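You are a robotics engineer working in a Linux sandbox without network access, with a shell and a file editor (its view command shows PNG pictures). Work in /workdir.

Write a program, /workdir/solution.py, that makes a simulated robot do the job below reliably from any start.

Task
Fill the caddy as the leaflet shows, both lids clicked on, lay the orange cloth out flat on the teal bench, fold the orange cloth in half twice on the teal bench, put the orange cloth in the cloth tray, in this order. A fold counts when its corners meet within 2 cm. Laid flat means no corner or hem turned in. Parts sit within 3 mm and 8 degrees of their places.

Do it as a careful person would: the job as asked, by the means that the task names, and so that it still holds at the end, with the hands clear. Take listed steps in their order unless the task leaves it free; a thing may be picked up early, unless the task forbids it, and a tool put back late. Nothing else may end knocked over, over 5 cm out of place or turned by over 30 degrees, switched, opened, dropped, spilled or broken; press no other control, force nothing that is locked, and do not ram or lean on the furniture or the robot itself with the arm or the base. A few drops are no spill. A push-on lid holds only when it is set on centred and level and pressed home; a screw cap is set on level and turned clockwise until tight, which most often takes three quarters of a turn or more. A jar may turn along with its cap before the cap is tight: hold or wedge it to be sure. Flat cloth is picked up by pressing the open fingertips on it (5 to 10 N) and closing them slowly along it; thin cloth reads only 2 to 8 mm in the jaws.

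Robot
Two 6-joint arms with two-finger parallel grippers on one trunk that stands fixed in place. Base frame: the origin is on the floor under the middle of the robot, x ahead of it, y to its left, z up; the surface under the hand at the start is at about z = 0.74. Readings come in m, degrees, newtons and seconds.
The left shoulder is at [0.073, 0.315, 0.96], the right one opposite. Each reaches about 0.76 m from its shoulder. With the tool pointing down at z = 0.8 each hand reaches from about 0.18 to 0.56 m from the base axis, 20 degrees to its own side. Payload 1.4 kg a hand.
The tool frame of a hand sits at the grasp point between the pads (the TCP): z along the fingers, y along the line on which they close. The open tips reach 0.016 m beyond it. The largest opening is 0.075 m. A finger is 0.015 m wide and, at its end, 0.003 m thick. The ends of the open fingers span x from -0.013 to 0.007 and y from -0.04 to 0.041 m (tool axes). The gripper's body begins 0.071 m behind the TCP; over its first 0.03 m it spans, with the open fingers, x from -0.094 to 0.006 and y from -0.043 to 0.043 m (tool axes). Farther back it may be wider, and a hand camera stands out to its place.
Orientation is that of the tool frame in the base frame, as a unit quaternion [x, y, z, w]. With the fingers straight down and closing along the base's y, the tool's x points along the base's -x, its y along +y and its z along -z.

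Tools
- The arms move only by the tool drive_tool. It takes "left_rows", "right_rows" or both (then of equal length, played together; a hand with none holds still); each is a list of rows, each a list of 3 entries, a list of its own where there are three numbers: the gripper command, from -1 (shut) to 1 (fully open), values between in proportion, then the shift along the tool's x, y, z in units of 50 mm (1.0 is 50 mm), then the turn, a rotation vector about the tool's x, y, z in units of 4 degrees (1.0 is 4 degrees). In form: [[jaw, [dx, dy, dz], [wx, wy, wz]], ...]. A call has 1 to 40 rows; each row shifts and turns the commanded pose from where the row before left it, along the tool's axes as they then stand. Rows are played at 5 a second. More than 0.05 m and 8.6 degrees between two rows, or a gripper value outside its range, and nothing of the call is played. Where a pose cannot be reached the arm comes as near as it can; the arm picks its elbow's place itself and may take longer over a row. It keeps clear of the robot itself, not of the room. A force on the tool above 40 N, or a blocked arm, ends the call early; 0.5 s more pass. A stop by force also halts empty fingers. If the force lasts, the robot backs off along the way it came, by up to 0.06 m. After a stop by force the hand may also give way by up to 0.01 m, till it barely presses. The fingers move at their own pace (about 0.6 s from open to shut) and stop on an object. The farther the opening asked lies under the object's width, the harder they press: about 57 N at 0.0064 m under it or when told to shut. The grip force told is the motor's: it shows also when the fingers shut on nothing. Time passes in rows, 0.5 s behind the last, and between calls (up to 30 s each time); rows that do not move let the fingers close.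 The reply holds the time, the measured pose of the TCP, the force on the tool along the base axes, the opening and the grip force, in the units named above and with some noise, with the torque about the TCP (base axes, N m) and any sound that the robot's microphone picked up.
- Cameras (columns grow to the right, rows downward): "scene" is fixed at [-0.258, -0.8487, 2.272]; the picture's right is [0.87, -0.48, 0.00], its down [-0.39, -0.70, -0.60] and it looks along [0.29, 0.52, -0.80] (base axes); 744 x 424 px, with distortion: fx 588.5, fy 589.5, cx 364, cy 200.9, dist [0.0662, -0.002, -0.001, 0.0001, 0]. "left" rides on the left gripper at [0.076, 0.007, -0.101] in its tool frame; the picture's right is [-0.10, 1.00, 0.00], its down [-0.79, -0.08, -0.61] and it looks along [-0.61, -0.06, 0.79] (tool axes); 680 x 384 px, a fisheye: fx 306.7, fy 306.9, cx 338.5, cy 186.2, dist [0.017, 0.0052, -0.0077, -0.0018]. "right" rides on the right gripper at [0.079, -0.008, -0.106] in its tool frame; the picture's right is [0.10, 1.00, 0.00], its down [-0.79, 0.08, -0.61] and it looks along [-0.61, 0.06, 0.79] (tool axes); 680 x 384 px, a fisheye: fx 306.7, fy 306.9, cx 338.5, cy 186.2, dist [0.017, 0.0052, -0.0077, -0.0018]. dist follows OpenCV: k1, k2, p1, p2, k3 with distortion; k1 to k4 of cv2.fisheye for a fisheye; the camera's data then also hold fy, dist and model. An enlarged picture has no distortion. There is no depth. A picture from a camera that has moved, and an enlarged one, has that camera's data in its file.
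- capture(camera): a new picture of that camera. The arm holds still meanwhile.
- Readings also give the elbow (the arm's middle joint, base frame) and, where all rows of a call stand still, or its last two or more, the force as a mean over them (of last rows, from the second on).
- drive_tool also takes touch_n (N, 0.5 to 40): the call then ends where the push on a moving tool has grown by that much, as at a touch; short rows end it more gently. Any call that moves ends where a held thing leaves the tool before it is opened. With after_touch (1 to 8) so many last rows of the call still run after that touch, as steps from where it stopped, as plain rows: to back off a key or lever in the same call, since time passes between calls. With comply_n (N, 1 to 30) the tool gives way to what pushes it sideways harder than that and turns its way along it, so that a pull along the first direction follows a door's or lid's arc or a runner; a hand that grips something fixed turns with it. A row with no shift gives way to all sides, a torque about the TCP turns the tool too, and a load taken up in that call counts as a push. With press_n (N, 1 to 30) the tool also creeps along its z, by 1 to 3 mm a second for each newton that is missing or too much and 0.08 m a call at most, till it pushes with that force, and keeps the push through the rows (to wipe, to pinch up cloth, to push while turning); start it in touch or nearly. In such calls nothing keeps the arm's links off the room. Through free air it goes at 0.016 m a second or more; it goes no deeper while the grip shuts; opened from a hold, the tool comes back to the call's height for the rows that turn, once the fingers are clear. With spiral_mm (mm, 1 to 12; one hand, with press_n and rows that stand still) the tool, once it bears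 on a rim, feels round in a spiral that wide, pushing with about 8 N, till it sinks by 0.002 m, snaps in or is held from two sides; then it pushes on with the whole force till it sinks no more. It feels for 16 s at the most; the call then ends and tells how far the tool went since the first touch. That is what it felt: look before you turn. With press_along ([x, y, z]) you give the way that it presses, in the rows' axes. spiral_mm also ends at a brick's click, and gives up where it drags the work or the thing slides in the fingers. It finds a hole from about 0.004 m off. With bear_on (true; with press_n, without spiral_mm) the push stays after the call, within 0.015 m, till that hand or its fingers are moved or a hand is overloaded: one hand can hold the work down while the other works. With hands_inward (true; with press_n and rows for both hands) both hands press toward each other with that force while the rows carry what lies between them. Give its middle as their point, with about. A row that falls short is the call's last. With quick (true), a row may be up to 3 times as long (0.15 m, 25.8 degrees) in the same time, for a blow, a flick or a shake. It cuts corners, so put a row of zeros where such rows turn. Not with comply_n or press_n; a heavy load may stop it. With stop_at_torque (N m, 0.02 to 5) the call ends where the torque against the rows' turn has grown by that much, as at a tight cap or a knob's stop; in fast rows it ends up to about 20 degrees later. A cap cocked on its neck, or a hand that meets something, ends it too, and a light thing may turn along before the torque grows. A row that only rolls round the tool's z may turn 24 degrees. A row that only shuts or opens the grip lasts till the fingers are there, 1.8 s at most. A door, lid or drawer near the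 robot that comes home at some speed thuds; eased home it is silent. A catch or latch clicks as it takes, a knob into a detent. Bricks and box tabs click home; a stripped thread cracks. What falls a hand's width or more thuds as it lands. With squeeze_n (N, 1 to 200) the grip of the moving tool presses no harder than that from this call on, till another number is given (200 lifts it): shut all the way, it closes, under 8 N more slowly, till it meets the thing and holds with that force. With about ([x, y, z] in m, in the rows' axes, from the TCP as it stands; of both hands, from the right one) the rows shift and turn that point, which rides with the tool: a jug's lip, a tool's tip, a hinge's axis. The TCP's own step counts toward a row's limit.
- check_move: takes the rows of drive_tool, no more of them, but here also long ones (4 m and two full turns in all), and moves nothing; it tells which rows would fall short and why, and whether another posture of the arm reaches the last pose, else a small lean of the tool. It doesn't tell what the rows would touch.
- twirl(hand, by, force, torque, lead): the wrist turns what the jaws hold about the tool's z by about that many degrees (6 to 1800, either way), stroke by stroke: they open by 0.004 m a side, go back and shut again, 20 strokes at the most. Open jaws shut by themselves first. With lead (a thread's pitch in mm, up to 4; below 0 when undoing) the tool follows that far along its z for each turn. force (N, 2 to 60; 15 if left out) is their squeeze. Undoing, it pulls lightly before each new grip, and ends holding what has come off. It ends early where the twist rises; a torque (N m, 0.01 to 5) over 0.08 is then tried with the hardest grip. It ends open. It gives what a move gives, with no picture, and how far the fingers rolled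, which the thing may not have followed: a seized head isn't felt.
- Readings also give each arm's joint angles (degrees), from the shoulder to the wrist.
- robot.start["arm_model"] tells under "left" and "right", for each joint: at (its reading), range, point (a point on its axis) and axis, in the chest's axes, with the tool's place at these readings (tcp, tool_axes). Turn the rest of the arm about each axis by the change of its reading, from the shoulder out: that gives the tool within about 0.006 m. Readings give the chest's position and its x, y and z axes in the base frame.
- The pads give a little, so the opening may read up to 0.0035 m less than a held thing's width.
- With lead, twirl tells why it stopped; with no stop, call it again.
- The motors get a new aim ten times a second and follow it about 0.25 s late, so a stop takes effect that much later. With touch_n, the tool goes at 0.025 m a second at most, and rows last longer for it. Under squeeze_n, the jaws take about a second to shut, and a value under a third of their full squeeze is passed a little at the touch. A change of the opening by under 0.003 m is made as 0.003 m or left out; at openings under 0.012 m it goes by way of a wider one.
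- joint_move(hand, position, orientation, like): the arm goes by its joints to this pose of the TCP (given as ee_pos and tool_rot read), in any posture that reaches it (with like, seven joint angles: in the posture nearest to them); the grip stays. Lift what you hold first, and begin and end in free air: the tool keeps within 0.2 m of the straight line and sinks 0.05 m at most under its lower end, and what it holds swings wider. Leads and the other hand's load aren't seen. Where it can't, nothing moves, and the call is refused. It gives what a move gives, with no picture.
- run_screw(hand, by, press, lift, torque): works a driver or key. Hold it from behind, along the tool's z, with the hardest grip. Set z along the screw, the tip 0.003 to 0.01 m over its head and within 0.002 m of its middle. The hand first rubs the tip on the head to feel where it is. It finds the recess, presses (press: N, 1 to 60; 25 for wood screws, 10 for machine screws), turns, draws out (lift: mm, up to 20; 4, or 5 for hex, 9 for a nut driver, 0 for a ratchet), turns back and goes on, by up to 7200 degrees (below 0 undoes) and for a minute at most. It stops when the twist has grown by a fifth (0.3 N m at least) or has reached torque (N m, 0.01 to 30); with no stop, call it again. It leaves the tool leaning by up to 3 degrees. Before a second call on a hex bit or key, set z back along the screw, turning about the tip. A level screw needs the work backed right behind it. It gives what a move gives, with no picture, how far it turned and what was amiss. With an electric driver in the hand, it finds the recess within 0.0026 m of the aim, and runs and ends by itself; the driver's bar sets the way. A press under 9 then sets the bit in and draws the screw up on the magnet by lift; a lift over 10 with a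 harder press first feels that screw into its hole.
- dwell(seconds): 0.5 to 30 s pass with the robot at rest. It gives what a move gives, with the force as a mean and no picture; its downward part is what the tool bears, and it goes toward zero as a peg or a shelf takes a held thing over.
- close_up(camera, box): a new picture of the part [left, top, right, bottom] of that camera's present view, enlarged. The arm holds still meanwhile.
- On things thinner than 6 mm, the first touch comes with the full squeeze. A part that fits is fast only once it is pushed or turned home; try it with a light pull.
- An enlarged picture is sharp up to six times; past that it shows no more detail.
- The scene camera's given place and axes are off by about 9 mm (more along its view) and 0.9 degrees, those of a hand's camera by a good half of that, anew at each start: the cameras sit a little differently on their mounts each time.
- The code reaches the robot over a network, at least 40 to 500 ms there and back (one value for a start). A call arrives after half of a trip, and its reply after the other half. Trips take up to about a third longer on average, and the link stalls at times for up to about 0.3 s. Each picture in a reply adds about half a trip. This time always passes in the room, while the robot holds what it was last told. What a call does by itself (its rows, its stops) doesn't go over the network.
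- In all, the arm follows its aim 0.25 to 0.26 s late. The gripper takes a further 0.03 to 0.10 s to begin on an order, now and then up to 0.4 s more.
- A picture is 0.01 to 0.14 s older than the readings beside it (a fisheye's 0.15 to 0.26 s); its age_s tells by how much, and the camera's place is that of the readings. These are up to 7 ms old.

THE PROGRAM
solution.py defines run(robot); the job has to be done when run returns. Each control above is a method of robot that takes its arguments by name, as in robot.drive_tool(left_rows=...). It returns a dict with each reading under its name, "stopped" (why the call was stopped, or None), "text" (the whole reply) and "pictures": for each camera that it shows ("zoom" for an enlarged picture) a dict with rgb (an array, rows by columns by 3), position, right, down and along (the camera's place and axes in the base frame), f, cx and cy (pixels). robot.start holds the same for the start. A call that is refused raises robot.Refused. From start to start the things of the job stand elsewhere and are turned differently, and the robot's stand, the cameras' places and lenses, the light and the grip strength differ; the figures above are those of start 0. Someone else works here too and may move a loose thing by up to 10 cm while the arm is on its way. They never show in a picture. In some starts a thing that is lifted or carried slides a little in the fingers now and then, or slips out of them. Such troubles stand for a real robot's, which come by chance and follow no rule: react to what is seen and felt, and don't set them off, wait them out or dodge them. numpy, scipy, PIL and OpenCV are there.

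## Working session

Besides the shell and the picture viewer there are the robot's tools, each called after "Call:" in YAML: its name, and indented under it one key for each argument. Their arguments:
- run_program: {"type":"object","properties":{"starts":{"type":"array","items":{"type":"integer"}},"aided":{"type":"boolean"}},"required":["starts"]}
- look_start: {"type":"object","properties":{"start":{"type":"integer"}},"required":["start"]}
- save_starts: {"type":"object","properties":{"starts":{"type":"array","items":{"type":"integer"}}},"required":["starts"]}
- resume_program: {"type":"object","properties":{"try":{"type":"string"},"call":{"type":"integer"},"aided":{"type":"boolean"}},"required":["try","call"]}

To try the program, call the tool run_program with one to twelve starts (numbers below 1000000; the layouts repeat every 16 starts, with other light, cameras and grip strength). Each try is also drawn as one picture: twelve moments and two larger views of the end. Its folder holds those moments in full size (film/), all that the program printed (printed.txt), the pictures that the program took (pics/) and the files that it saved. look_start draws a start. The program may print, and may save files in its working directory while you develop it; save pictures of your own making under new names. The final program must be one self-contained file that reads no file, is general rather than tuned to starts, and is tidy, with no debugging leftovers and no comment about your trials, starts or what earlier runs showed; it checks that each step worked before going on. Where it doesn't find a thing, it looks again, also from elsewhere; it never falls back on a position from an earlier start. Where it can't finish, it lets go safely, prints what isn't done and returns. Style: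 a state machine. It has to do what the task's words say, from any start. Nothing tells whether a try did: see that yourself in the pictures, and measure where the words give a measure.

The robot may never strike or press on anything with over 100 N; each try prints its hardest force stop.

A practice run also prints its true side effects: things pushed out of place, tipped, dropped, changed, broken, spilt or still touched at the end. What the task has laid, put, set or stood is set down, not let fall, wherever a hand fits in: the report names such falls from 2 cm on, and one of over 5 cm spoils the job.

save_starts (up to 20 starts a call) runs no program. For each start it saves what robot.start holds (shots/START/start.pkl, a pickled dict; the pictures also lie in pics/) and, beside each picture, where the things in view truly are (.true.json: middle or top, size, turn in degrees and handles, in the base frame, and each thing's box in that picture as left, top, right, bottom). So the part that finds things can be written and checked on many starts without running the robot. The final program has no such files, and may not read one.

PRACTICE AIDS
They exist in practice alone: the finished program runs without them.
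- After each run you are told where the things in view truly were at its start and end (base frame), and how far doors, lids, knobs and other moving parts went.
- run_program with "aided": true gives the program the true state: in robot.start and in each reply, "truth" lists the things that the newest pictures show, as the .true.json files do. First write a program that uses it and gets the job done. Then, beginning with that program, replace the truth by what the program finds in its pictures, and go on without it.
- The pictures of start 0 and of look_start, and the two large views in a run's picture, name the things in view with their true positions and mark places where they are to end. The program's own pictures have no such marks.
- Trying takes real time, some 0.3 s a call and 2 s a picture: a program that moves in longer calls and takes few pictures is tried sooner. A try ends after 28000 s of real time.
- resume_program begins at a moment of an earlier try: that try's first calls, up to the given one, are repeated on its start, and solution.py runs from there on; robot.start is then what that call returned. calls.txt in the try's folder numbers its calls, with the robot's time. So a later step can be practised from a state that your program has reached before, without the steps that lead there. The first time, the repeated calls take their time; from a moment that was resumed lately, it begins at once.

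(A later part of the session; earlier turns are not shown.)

View /workdir/v/a.png

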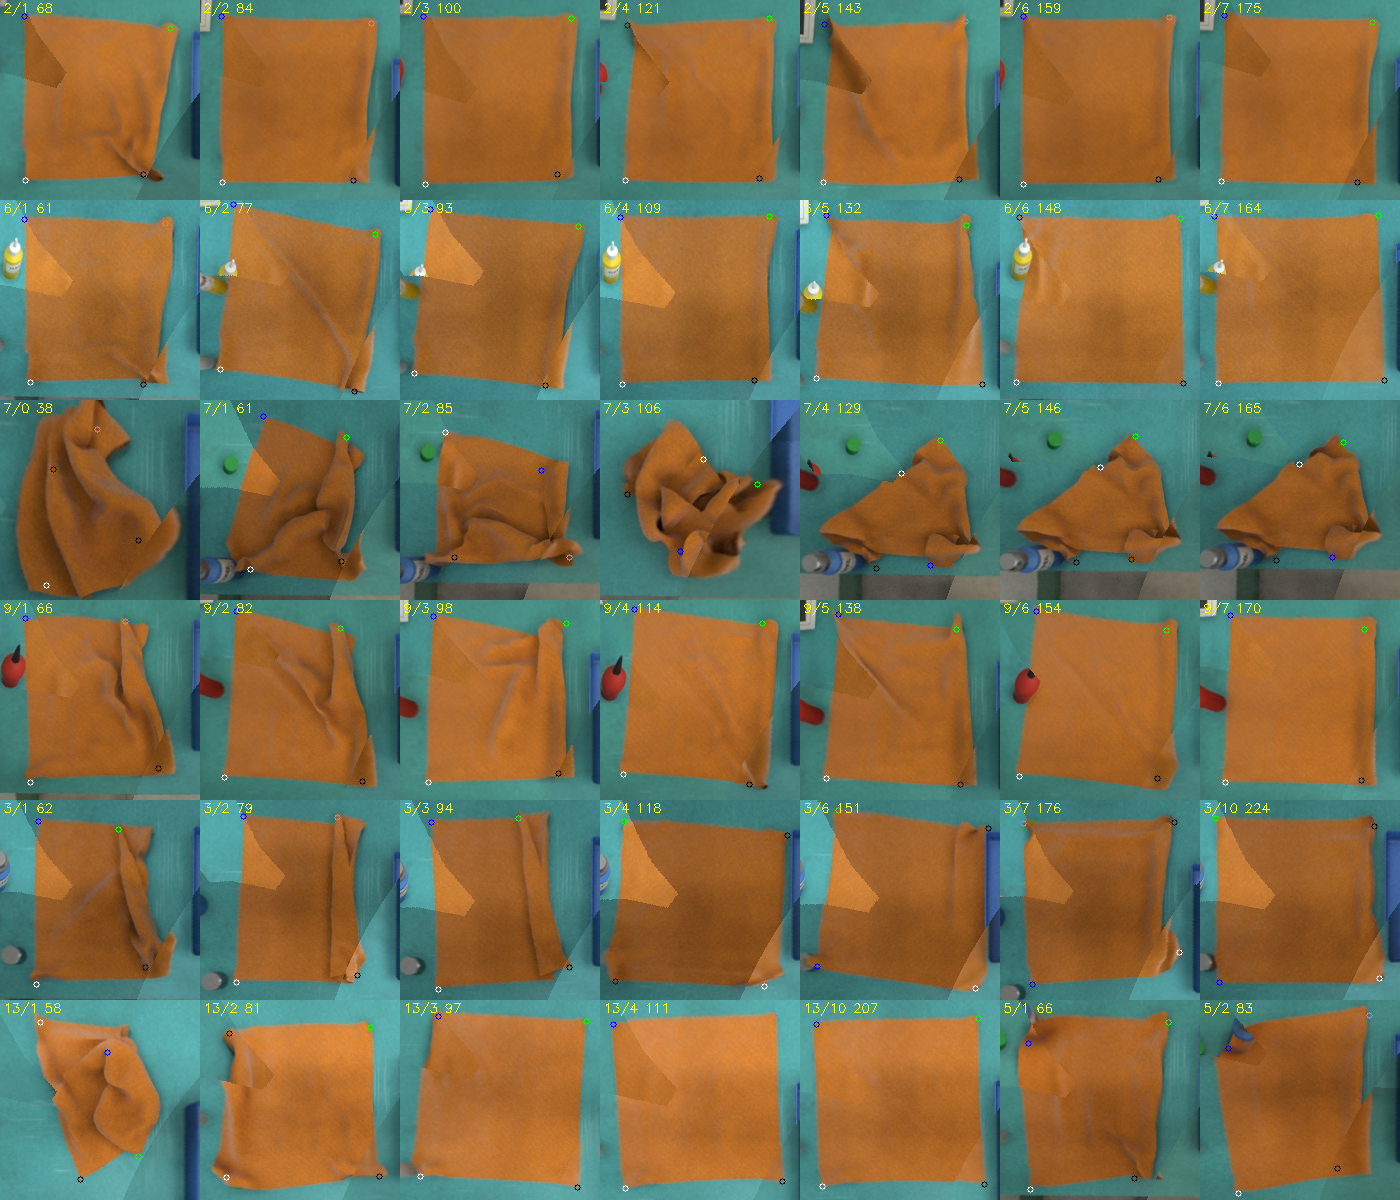

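```bash
cd /workdir/src; wc -l *.py; cat p7_cloth.py
```

```text
    51 dbg.py
   152 p0_head.py
   381 p1_arm.py
   194 p2_picture.py
   213 p3_survey.py
   228 p4_hands.py
   175 p5_parts.py
   277 p6_caddy.py
   295 p7_cloth.py
   165 p8_job.py
    17 t1.py
    17 t2.py
    20 t3.py
    33 x0.py
     8 x1.py
    11 x2.py
   131 x3.py
    31 x4.py
     6 x5.py
    22 x6.py
    21 x7.py
    42 x8.py
    34 x9.py
    30 xc.py
    67 y1.py
    77 z0.py
  2698 total


# --------------------------------------------------------------------- cloth

CLOTH = 0.305
ZONE = Plan((0.13, -0.65), (0.8, 0.5), 0.002)
LONG_LAY = ((0.347, 0.31), (0.317, 0.28), (0.062, 0.045), (0.027, 0.033), (0.0, 0.025))
SHORT_LAY = ((0.24, 0.175), (0.21, 0.14), (0.15, 0.115), (0.035, 0.025), (0.0, 0.012))
STOW = ((0.24, 0.03), (0.2, 0.045), (0.1, 0.045), (0.02, 0.025), (0, 0.016))
FAN = ((-90, 0.06, 0), (-65, 0.075, 0), (-40, 0.065, 0), (-20, 0.05, 0), (0, 0.04, 0), (20, 0.035, -18), (40, 0.03, -35),
       (62, 0.022, -35))


def farthest(points, way):
    """The end of an outline in a direction."""
    return points[np.argsort(points @ towards(way))[-3:]].mean(0)


class Shape:
    """The cloth's outline from above. Its tips and sides count from the near left corner and the near side."""

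    def __init__(self, outline):
        self.outline = on_bench(outline)
        self.area = cv2.contourArea(np.float32(outline))
        quads = on_bench(list(itertools.combinations(cv2.convexHull(np.float32(outline))[:, 0].astype(float), 4)))
        tips = quads[cross(quads[:, 2] - quads[:, 0], quads[:, 3] - quads[:, 1])[:, 2].argmax()]
        self.tips = np.roll(tips, -np.argmin((tips + np.roll(tips, -1, 0))[:, 0]), 0)
        lines = []
        for i, (a, b) in enumerate(zip(self.tips, np.roll(self.tips, -1, 0))):
            length, out = norm(b - a), cross(unit(b - a), UP)
            part, bulge = (self.outline - a) @ (b - a) / length ** 2, (self.outline - a) @ out
            middle = (np.abs(part - 0.5) < 0.33) & (bulge > -0.04)
            if middle.sum() < 5:
                raise Trouble("the cloth's outline is not clear")
            slope, offset = np.polyfit(part[middle], bulge[middle], 1)
            lines.append((a + out * offset, b - a + out * slope))
        self.corners = np.array([a + u * cross(b - a, v)[2] / cross(u, v)[2]
                                 for (a, u), (b, v) in zip(lines, lines[-1:] + lines)])
        self.middles = (self.corners + np.roll(self.corners, -1, 0)) / 2
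        self.lengths = norm(self.corners - np.roll(self.corners, -1, 0))
        self.centre = self.corners.mean(0)
        self.spans = ((self.outline - self.centre) @ unit(self.corners - self.centre).T).max(0)

    def within(self, tip, depth):
        """A point that far inside a tip."""
        return tip + unit(self.outline[norm(self.outline - tip) < 0.04].mean(0) - tip) * depth

    def unevenness(self):
        """By what share the outline falls short of the whole square."""
        return max(1 - self.spans.min() / self.spans.max(), 1 - self.lengths.min() / self.lengths.max(),
                   1.01 - self.area / CLOTH ** 2)

    def is_quarter(self):
        """Whether the outline is the square that two good folds leave."""
        return 0.21 < self.area / CLOTH ** 2 < 0.29 and np.all(np.abs(self.lengths - CLOTH / 2) < 0.02)


class Cloth:
    """Spreads, folds and stows the cloth."""

    def __init__(self, hands):
        self.hands = hands
        self.both = self.left, self.right = hands.left, hands.right
        self.last_held = None

    @property
    def tray(self):
        return self.hands.survey.pose_of("tray")

    @property
    def site(self):
        """The middle of the free stretch of bench between tray and caddy."""
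        return vec(np.clip(self.tray.p[0] + 0.01, 0.39, 0.43), self.tray.p[1] + 0.305, BENCH_Z)

    def _viewpoint(self, arm, target, alone):
        side, other = np.sign(arm.chain.base[1]), self.both[arm is self.left]
        for lean, distance, yaw in itertools.product((5, 10, 15, 20, 25, 30, 40), (0.44, 0.40), (55, 70, 40, 20, 0)):
            goal = self.hands.viewing(arm, target, pointing(-side * yaw, lean), distance, down=24)
            balls = arm.balls(goal)
            room = apart(balls, other.balls(other.pose)) - 0.03 if alone else (balls[:, 1] - target[1]) * side - BALL_RADII
            if arm.comfortable(goal) and np.all(room > 0):
                return goal
        raise Trouble("there is no view of the cloth")

    @staticmethod
    def _outline(plan, pictures, z=BENCH_Z + 0.002):
        """The largest patch that some picture shows orange and none shows as bench or tray."""
        orange, teal, blue = (np.max([plan.view(picture, picture.colour(name), z) for picture in pictures], 0) > 0.5
                              for name in ("orange", "teal", "blue"))
        outlines = cv2.findContours(np.uint8(orange & ~teal & ~blue), cv2.RETR_EXTERNAL, cv2.CHAIN_APPROX_NONE)[0]
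        outline = max(outlines, key=cv2.contourArea, default=None)
        if outline is None or cv2.contourArea(outline) * plan.cell ** 2 < 0.02 ** 2:
            raise Trouble("the cloth was not found")
        return plan.place(outline[:, 0, ::-1])

    def see(self, target, arms=None):
        """The cloth's shape, from pictures with the fingers open and shut."""
        hands, arms = self.hands, arms or self.both
        hands.travel({arm: self._viewpoint(arm, target, len(arms) == 1) for arm in arms}, 0.88, jaws=OPEN, rest=1)
        pictures = [hands.look(arm) for arm in arms]
        hands.grip(arms, 0.0)
        return Shape(self._outline(ZONE, pictures + [hands.look(arm) for arm in arms]))

    def approach(self, spots, opening):
        """Bring the fingertips close over their (point, yaw); gives the stances in which they will touch."""
        hands = self.hands
        stances = hands.stances({arm: Stance(point + UP * 0.001, yaw) for arm, (point, yaw) in spots.items()}, opening, 0.03)
        overs = hands.stances({arm: stance._replace(tip=tipped(*stance).p - tipped(*stance).R[:, 2] * 0.05)
                               for arm, stance in stances.items()}, opening)
        hands.travel({arm: tipped(*stance) for arm, stance in overs.items()}, 0.86, jaws=opening, rest=1)
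        return stances

    def touch_down(self, stances, force):
        hands, goals = self.hands, {arm: tipped(*stance) for arm, stance in stances.items()}
        hovers = {arm: shifted(goal, UP * 0.012) for arm, goal in goals.items()}
        hands.straight(hovers, 0.012, rest=1)
        hands.settle(hovers, 0.0015, 2)
        hands.straight(goals, 0.004)
        hands.push({arm: -force * UP for arm in stances})

    def pinch(self, stances, force=6, drift=np.zeros(3)):
        """Press the open fingertips on the cloth and close them along it."""
        hands, rows = self.hands, int(max(arm.jaw for arm in stances) / 0.005) + 1
        self.touch_down(stances, force)
        for _ in range(5):
            if hands.grip(stances, 0.0, rows, drift) and hands.grip(stances, 0.0, 2):
                break
            loose = [arm for arm in stances if arm.name in (hands.reply["stopped"] or "")]
            rows, drift = 4, np.zeros(3)
            if loose:
                hands.push({arm: -force * UP for arm in loose})
        self.check_hold(stances)

    @staticmethod
    def check_hold(arms):
        if any(not 0.0008 < arm.width < 0.02 for arm in arms):
            raise Trouble("the cloth is not in the fingers")

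    def rise(self, arms, height=0.07):
        self.hands.sweep({arm: [arm.stance._replace(tip=arm.stance.tip + UP * height)] for arm in arms})

    def release(self, arms, opening=0.04):
        self.hands.grip(arms, opening, 4)
        self.rise(arms)

    def line(self):
        """The middle, the heading and the length of the line from the right fingertips to the left."""
        left, right = (arm.stance.tip for arm in self.both)
        return (left + right) / 2, heading(left - right), norm(left - right)

    def swing(self, stops, length, step=0.015):
        """Carry the line between the hands through stops: (its middle, its heading, the two hands' yaws)."""
        self.hands.sweep({arm: [Stance(middle + towards(way) * length * side, *vec(yaws[i])) for middle, way, yaws in stops]
                          for i, (arm, side) in enumerate(zip(self.both, (0.5, -0.5)))}, step, rest=1)
        self.check_hold(self.both)

    def hoist(self, top, way, yaws, length):
        """Lift the cloth off the bench, then turn it in the air."""
        middle, first, _ = self.line()
        held, spin = np.array([arm.stance.yaw for arm in self.both]), np.degrees(wrapped(np.radians(way - first)))
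        aloft = vec((middle + top)[:2] / 2, top[2] - 0.25 * (top[2] - BENCH_Z))
        self.swing([(middle + UP * 0.05, first, held), (aloft, first, held)]
                   + [(top, first + spin * part, held + (yaws - held) * part) for part in (1 / 3, 2 / 3, 1)], length, 0.02)

    def _hem_holds(self, shape):
        """Ways to hold one side by its ends, the best first: a long side, not the one last held, that needs little turning."""
        options = []
        for side, away in itertools.product(range(4), (False, True)):
            ends, mirror = shape.tips[[(side + away) % 4, (side + 1 - away) % 4]], -1 if away else 1
            spin = np.degrees(wrapped(np.radians(90 - heading(ends[0] - ends[1]))))
            spots = {arm: (shape.within(end, 0.018), yaw * mirror - spin / 2)
                     for arm, end, yaw in zip(self.both, ends, (-45, 45))}
            if abs(spin) < 100:
                cost = 0.0006 * abs(spin) - min(norm(ends[0] - ends[1]), CLOTH) + 0.12 * (side == self.last_held)
                options.append((cost, spots, spin, away))
        return sorted(options, key=lambda option: option[0])

    def spread(self, shape):
        """Take up one side by its ends, stretch it, and lay the cloth down by drawing it over the bench."""
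        for _, spots, spin, away in self._hem_holds(shape):
            with suppress(Trouble):
                stances = self.approach(spots, 0.05)
                break
        else:
            raise Trouble("there is no way to take up the cloth")
        self.pinch(stances)
        self.last_held, mirror = (2, -1) if away else (0, 1)
        yaws = np.clip([arm.stance.yaw + spin for arm in self.both], -100, 100)
        top, easy, length = self.site + UP * 0.32, np.array([-30.0, 30.0]) * mirror, self.line()[2]
        self.hoist(top, 90, easy, length)
        while length < CLOTH - 0.028 and length - self.line()[2] < 0.01:
            length = min(length + 0.024, CLOTH - 0.028)
            self.swing([(top, 90, easy)], length, 0.02)
        middle = self.site + vec(0.06 * away, 0, 0)
        self.swing([(middle + vec((back - 0.137) * mirror, 0, height), 90, easy if height > 0.1 else yaws)
                    for back, height in LONG_LAY], self.line()[2])
        self.release(self.both)
        return middle

    def drag(self, shape, away):
        """Press on the far or the near corners and pull them along and apart: what is turned under behind unrolls."""
        hands, leading, trailing = self.hands, *([[3, 2], [0, 1]][::1 if away else -1])
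        spots = [shape.within(tip, 0.022) for tip in shape.tips[leading]]
        veer = 2 * (shape.spans[trailing] - 0.5 * shape.spans[leading]) @ [1, -1]
        middle = vec(0.63 if away else 0.285, self.site[1] + np.clip(veer, -0.02, 0.0 if away else 0.04), BENCH_Z)
        half = min(norm(spots[0] - spots[1]) + 0.04, CLOTH - 0.022) / 2
        stances = self.approach({arm: (spot, hands.bearing(arm, spot)) for arm, spot in zip(self.both, spots)}, 0.0)
        self.touch_down(stances, 3)
        hands.sweep({arm: [stances[arm]._replace(tip=middle + vec(0, side, 0.001), lean=0)]
                     for arm, side in zip(self.both, (half, -half))}, 0.012, press=3, rest=1)
        self.rise(self.both, 0.05)
        return middle + vec(-0.135 if away else 0.135, 0, 0)

    def fold_once(self, shape):
        """Hang the cloth from the ends of its middle line and lay it down double. The right hand keeps its hold."""
        ends = shape.middles[[3, 1]] - unit(shape.middles[2] - shape.middles[0]) * 0.004
        ends += unit(ends[::-1] - ends) * 0.012
        self.left.strictness = self.right.strictness = 4
        self.pinch(self.approach({arm: (end, heading(ends[1] - ends[0])) for arm, end in zip(self.both, ends)}, 0.05))
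        yaws, length = np.array([-90, -90]), self.line()[2] + 0.003
        crease = np.maximum(self.site - vec(CLOTH / 4, 0, 0), [0.335, -1, 0])
        stops = [(crease + vec(back, 0, height), 90, yaws) for back, height in SHORT_LAY]
        self.hoist(*stops[0], length)
        self.swing(stops[1:], length, 0.012)
        middle, _, length = self.line()
        self.release([self.left])
        return on_bench(middle), length / 2

    def fan(self, pivot, *stops):
        """Swing the held end of the crease round the crease's middle, through stops: (radius, bearing, height, roll)."""
        self.hands.sweep({self.right: [Stance(pivot + towards(way) * radius + UP * height, way, 0, roll)
                                       for radius, way, height, roll in stops]}, 0.01, rest=1)
        self.check_hold([self.right])

    def fold_twice(self, pivot, radius):
        """Turn the right half over like a fan, until its free corner comes to lie on that of the left half."""
        hands, left, near = self.hands, self.left, pivot + vec(0.138, CLOTH / 2, 0)
        plan = Plan(near[:2] - [0.07, 0.13], near[:2] + [0.11, 0.06], 0.001)
        hands.travel({left: self._viewpoint(left, near + vec(0.05, -0.09, 0), True)}, 0.88, jaws=0.0, rest=1)
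        under = on_bench(self._outline(plan, [hands.look(left)]))
        target = farthest(under, 45)
        if norm(target - near) > 0.025:
            raise Trouble("the first fold is askew")
        self.right.strictness = 3
        self.fan(pivot, *[(np.sqrt((radius - 0.005) ** 2 - stop[1] ** 2), *stop) for stop in FAN])
        for short in (10, 0):
            held = on_bench(self.right.stance.tip)
            outline = on_bench(self._outline(plan, [hands.look(left)], BENCH_Z + 0.012))
            beyond = outline[norm(outline[:, None] - under).min(1) > 0.008]
            corner = farthest(beyond, heading(held - pivot) - 42) if len(beyond) > 10 else held
            width = cross(corner - held, unit(held - pivot))[2]
            if abs(width - 0.138) > 0.025:
                raise Trouble("the upper half of the cloth has not turned over cleanly")
            reach = np.sqrt(norm(target - pivot) ** 2 - width ** 2)
            way = heading(target - pivot) + heading((reach, width)) - short
            self.fan(pivot, (np.clip(reach - 0.005, radius - 0.01, radius + 0.012), way, *FAN[-1][1:]))
        self.release([self.right])
        self.left.strictness = self.right.strictness = 1
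        return (pivot + target) / 2

    def stow(self, packet):
        """Take the packet by its last crease, which wraps all layers, and draw it over the rim into the tray."""
        hands, right = self.hands, self.right
        side = int(np.argmin(packet.middles[:, 1]))
        first = heading(cross(packet.corners[(side + 1) % 4] - packet.corners[side], UP)) % 360
        last = 270 + np.degrees(wrapped(4 * turn_of(self.tray.R)[2]) / 4)
        spot = packet.middles[side] - towards(first) * 0.008
        hands.park(self.left)
        right.strictness = 4
        self.pinch(self.approach({right: (spot, first - 270)}, 0.044), 5, -towards(first) * 0.022)
        right.strictness = 1
        end = self.tray.p + towards(last) * 0.062
        stops = [(spot + UP * 0.015, first)] + [(end - towards(last) * back + UP * height, last) for back, height in STOW
                                                if back <= max((end - spot) @ towards(last), 0)]
        hands.sweep({right: [Stance(tip, course - 270, 0) for tip, course in stops]}, 0.012, rest=1)
        self.check_hold([right])
        self.release([right], 0.03)

    def in_tray(self, packet):
        return np.abs(to_local(self.tray, packet.outline)[:, :2]).max() < FIXTURES["tray"].half[0] - 0.004

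    def put_down(self):
        """Lay what the hands still hold on the bench, and let go."""
        hands = self.hands
        self.left.strictness = self.right.strictness = 1
        spots = {arm: self.site + vec(-0.1, np.clip(arm.stance.tip[1] - self.site[1], -0.14, 0.14), 0.03)
                 for arm in self.both if arm.laden and arm.stance.tip[2] > BENCH_Z + 0.05}
        with suppress(Trouble):
            if len(spots) == 1:
                hands.park(*(arm for arm in self.both if not arm.laden))
            if spots:
                hands.sweep({arm: [arm.stance._replace(tip=spot)] for arm, spot in spots.items()})
        for arm in self.both:
            hands.regain(arm)
        hands.grip(self.both, 0.04, 4)
```

```bash
cd /workdir/src; cat p8_job.py; cat z0.py; cat build.sh
```

```text
# --------------------------------------------------------- the state machine

STEPS = ("fill the caddy", "lay the cloth out flat", "fold the cloth twice", "put the cloth in the tray")
MOST_VISITS = {"calibrate": 3, "find_part": 5, "insert_part": 18, "inspect_cloth": 40, "spread_cloth": 12,
               "drag_cloth": 30, "fold_once": 5, "stow_cloth": 4}
SETBACKS = (Trouble, ValueError, IndexError, cv2.error)
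SEARCH = ((0, 0), (0.12, 0), (0, 0.15), (0, -0.2))


class Job:
    """Each state does one thing, checks it and returns the state that follows. A setback leads to a recovery state."""

    def __init__(self, robot):
        self.hands = Hands(robot)
        self.caddy, self.cloth = Caddy(self.hands), Cloth(self.hands)
        self.steps_done, self.visits = 0, Counter()
        self.part, self.attempts = None, 0
        self.middle = self.shape = self.crease = None
        self.drags = self.misses = 0

    def run(self, state):
        while state is not None:
            name = state.__name__
            self.visits[name, self.part] += 1
            if self.visits[name, self.part] > MOST_VISITS.get(name, 12):
                print(f"Giving up: {name} has been tried too often.")
                state = self.finish
            try:
                state = state()
            except SETBACKS as setback:
                print(f"{name}: {setback}")
                state = self.recover_cloth if self.steps_done else self.recover_part if self.part else self.calibrate

    def calibrate(self):
        self.hands.calibrate()
        return self.choose_part

    def choose_part(self):
        self.part = next((name for name in PARTS if name not in self.caddy.seated), None)
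        self.attempts = 0
        if self.part is None:
            self.hands.maps.pop("cloth", None)
            self.steps_done, self.middle = 1, self.cloth.site
            return self.inspect_cloth
        return self.take_part if self.part in self.caddy.parts.poses else self.find_part

    def find_part(self):
        self.caddy.survey()
        if self.part in self.caddy.parts.poses:
            return self.take_part
        if PARTS[self.part].on == "caddy" and self.caddy.sits(self.part):
            self.caddy.seated.append(self.part)
            return self.choose_part
        raise Trouble(f"the {self.part} was not found")

    def take_part(self):
        self.caddy.take(self.part)
        return self.carry_part

    def carry_part(self):
        self.caddy.carry(self.part)
        return self.set_part_down if self.caddy.spot else self.insert_part

    def set_part_down(self):
        self.caddy.set_down(self.part)
        return self.take_part

    def insert_part(self):
        if self.caddy.insert(self.part, self.attempts):
            return self.release_part
        self.attempts += 1
        if self.attempts < 6:
            return self.insert_part
        self.attempts = 0
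        self.caddy.divert(self.part)
        return self.carry_part

    def release_part(self):
        """Let go of a part that was felt to go home. Should it not show there, see whether it has come out again."""
        caddy, part = self.caddy, self.part
        caddy.let_go(part, caddy.seat(part).pose)
        if not caddy.sits(part):
            caddy.survey()
            if part in caddy.parts.poses:
                return self.take_part
            print(f"The {part} was felt to go home, but could not be made out in its place.")
        caddy.seated.append(part)
        caddy.parts.note(part, caddy.seat(part).pose)
        return self.choose_part

    def recover_part(self):
        self.caddy.withdraw(self.part)
        return self.carry_part if self.caddy.holds(self.part) else self.find_part

    def inspect_cloth(self):
        """Decide by the cloth's outline whether it is flat, wants smoothing, or has to be taken up and spread."""
        self.steps_done, self.misses = 1, self.misses + 1
        self.shape = shape = self.cloth.see(self.middle + vec(SEARCH[(self.misses - 1) % len(SEARCH)], 0))
        self.middle, self.misses = self.cloth.site, 0
        uneven, near = shape.unevenness(), shape.centre[0] < self.cloth.site[0] + 0.035
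        if near and uneven < min(0.045 + 0.0015 * self.visits["inspect_cloth", None], 0.07):
            self.steps_done = 2
            return self.fold_once
        stuck = near and (self.drags >= 4 or self.drags >= 2 and uneven > 0.1)
        return self.spread_cloth if stuck or shape.area < 0.68 * CLOTH ** 2 else self.drag_cloth

    def spread_cloth(self):
        self.middle, self.drags = self.cloth.spread(self.shape), 0
        return self.inspect_cloth

    def drag_cloth(self):
        self.drags += 1
        self.middle = self.cloth.drag(self.shape, self.shape.centre[0] < self.cloth.site[0] + 0.035)
        return self.inspect_cloth

    def fold_once(self):
        self.crease = self.cloth.fold_once(self.shape)
        return self.fold_again

    def fold_again(self):
        self.middle = self.cloth.fold_twice(*self.crease)
        return self.inspect_packet

    def inspect_packet(self):
        self.shape = self.cloth.see(self.middle)
        if not self.shape.is_quarter():
            raise Trouble("the cloth's corners do not meet")
        self.steps_done = 3
        return self.stow_cloth

    def stow_cloth(self):
        self.cloth.stow(self.shape)
        return self.inspect_tray

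    def inspect_tray(self):
        self.shape = self.cloth.see(self.cloth.tray.p, [self.hands.right])
        if not self.cloth.in_tray(self.shape):
            raise Trouble("the cloth is not wholly in the tray")
        self.steps_done = 4
        return self.finish

    def recover_cloth(self):
        self.cloth.put_down()
        return self.inspect_packet if self.steps_done == 3 and self.visits["inspect_packet", None] < 4 else self.inspect_cloth

    def finish(self):
        """Set down whatever is still held, take the hands clear and tell what is left undone."""
        with suppress(*SETBACKS):
            if self.part and self.caddy.holds(self.part):
                self.caddy.divert(self.part)
                self.caddy.carry(self.part)
                self.caddy.set_down(self.part)
            elif 0 < self.steps_done < len(STEPS):
                self.cloth.put_down()
        with suppress(*SETBACKS):
            self.hands.park(self.hands.left, self.hands.right)
        undone = STEPS[self.steps_done:]
        print("Not done: " + "; ".join(undone) + "." if undone else "The job is done.")


def run(robot):
    job = Job(robot)
    job.run(job.calibrate)

def nth(first):
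    import glob
    return int(_os.environ.get('NTH',0)) if 'FAKE' in globals() else max(int(d.split('/')[-1][:3]) for d in glob.glob('/workdir/runs/[0-9][0-9][0-9]_*'))-first
def aided(m): return bool(getattr(m,'truth',None)) and 'orange cloth' in m.truth
def rect(p,hx,hy,yaw=0):
    q=p+np.array([[1,1,0],[-1,1,0],[-1,-1,0],[1,-1,0.]])*[hx,hy,0]@turn(UP*np.radians(yaw)).T
    return Shape(np.vstack([np.linspace(q[i-1],q[i],100) for i in range(4)])[:,:2])
_see=Cloth.see
def _s(self,target,arms=None):
    m=self.hands
    if 'FAKE' in globals():
        try: _see(self,target,arms)
        except Trouble as e:
            if 'not found' not in str(e) and 'not clear' not in str(e): raise
        return rect(target,*SCRIPT.pop(0))
    s=_see(self,target,arms); tag=STATE[0][8:]; txt=''; c=s.corners
    if aided(m):
        t=truth(m,'orange cloth'); c=corners(m); d=norm(c[:,None]-c[None]); e=norm((c[:,None]-c[None])[...,:2])
        txt='open %.2f top %d'%(t['lies_open'],t['top_z']*1e3-740)
        if tag!='cloth': txt+=' MAX %d xy %d %s'%(d.max()*1e3,e.max()*1e3,mm(c-c.mean(0)*[1,1,0]-UP*BENCH_Z))
    log('see',m.calls,tag,s.outline[:,:2],s.tips[:,:2],c)
    say('see',tag,m.calls,'A%.2f U%.3f'%(s.area/CLOTH**2,s.unevenness()),'at',mm(s.centre[:2]),'len',mm(s.lengths),'span',mm(s.spans),txt)
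    return s
Cloth.see=_s
_pinch=Cloth.pinch
def _p(self,st,*a,**k):
    try: _pinch(self,st,*a,**k)
    finally: say('  pinch',self.hands.calls,*['%s %.0f/%.0f/%.0f w%.1f %s'%(a.name[0],*a.stance[1:],a.width*1e3,mm(a.stance.tip)) for a,s in st.items()])
Cloth.pinch=_p
_rel=Cloth.release
def _r(self,arms,*a,**k):
    say('  drop',self.hands.calls,*['%s %.0f/%.0f/%.0f w%.1f %s'%(a.name[0],*a.stance[1:],a.width*1e3,mm(a.stance.tip)) for a in arms]); _rel(self,arms,*a,**k)
Cloth.release=_r
_far=farthest
def farthest(points,way):
    r=_far(points,way); m=JOB[0].hands
    if STATE[0]=='fold_again': P=JOB[0].crease[0]; say('  far',m.calls,'held',mm((m.right.stance.tip-P)),'%.0f/%.0f/%.0f'%m.right.stance[1:],'seen',mm((r-P)[:2]),mm(corners(m)-P) if aided(m) and 'FAKE' not in globals() else '')
    return r
if 'FAKE' in globals():
    _o=Cloth._outline
    def _fo(plan,pictures,z=0):
        if plan is ZONE: return _o(plan,pictures)
        P=JOB[0].crease[0]; h=on_bench(JOB[0].hands.right.stance.tip); w=heading(h-P)
        c=(h+towards(w)*.01+towards(w-90)*.136 if z else P+[.138,.152,0])[:2]; return np.vstack([np.linspace(c,c-[.1,0],50),np.linspace(c,c-[0,.1],50)])
    Cloth._outline=staticmethod(_fo)
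    SCRIPT=eval(_os.environ.get('S','[(.09,.11,10),(.12,.13,0),(.14,.08,0),(.12,.13,0),(.15,.12),(.15,.12),(.152,.152),(.076,.076),(.076,.076)]'))
STATE=['']; JOB=[None]
def wrap(name):
    f=getattr(Job,name)
    def g(self):
        m=self.hands; STATE[0]=name; JOB[0]=self; self.next=name
        if name in MARK and hasattr(m,'calls'): checkpoint(m,self,name)
        elif name not in QUIET: say('>',name,getattr(m,'calls',0),self.part or '')
        try: return f(self)
        except Exception as e:
            say('TROUBLE',name,m.calls,repr(e),[(x.name,x.lineno) for x in _tb.extract_tb(e.__traceback__)][2:] if not isinstance(e,Trouble) else _tb.extract_tb(e.__traceback__)[-2].name,m.reply['text'][:160] if m.reply.get('stopped') else ''); raise
    g.__name__=name; setattr(Job,name,g)
MARK=('choose_part','spread_cloth','drag_cloth','fold_once','fold_again','stow_cloth','inspect_tray'); QUIET=('inspect_cloth','inspect_packet')
def work(robot):
    for n in [n for n in vars(Job) if n[0]!='_' and n!='run']: wrap(n)
    if 'FAKE' in globals() or RESUME:
        if 'FAKE' in globals(): o=begin(robot)
        elif RESUME=='auto': o=restore('/workdir/runs/%s.pkl'%open('/workdir/next.txt').read().split()[nth(FIRST)])
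        else: o=restore('/workdir/runs/%s.pkl'%RESUME)
        if isinstance(o,Job): job=o
        else:
            job=Job(robot); job.hands=o; job.caddy=getattr(o,'job',None) or Caddy(o); job.cloth=Cloth(o); job.next='choose_part'
            if 'FAKE' in globals(): o.maps={}; o.truth={}
    else:
        job=Job(robot); job.hands.truth={t['name']:t for t in robot.start.get('truth',[]) if 'centre' in t}; job.next='calibrate'
    if ONLY=='cloth' and len(job.caddy.seated)<6: job.caddy.seated=list(PARTS)
    if ONLY=='caddy': job.inspect_cloth=job.finish
    tweak(job)
    job.run(getattr(job,job.next))
def tweak(job): pass
ONLY='cloth'
#!/bin/bash
cd /workdir/src; cat $(ls p[0-9]_*.py) "$@" > ../solution.py; [ $# -gt 0 ] && echo "RESUME='$R'" >> ../solution.py; python3 -c "import ast;ast.parse(open('../solution.py').read())"
```

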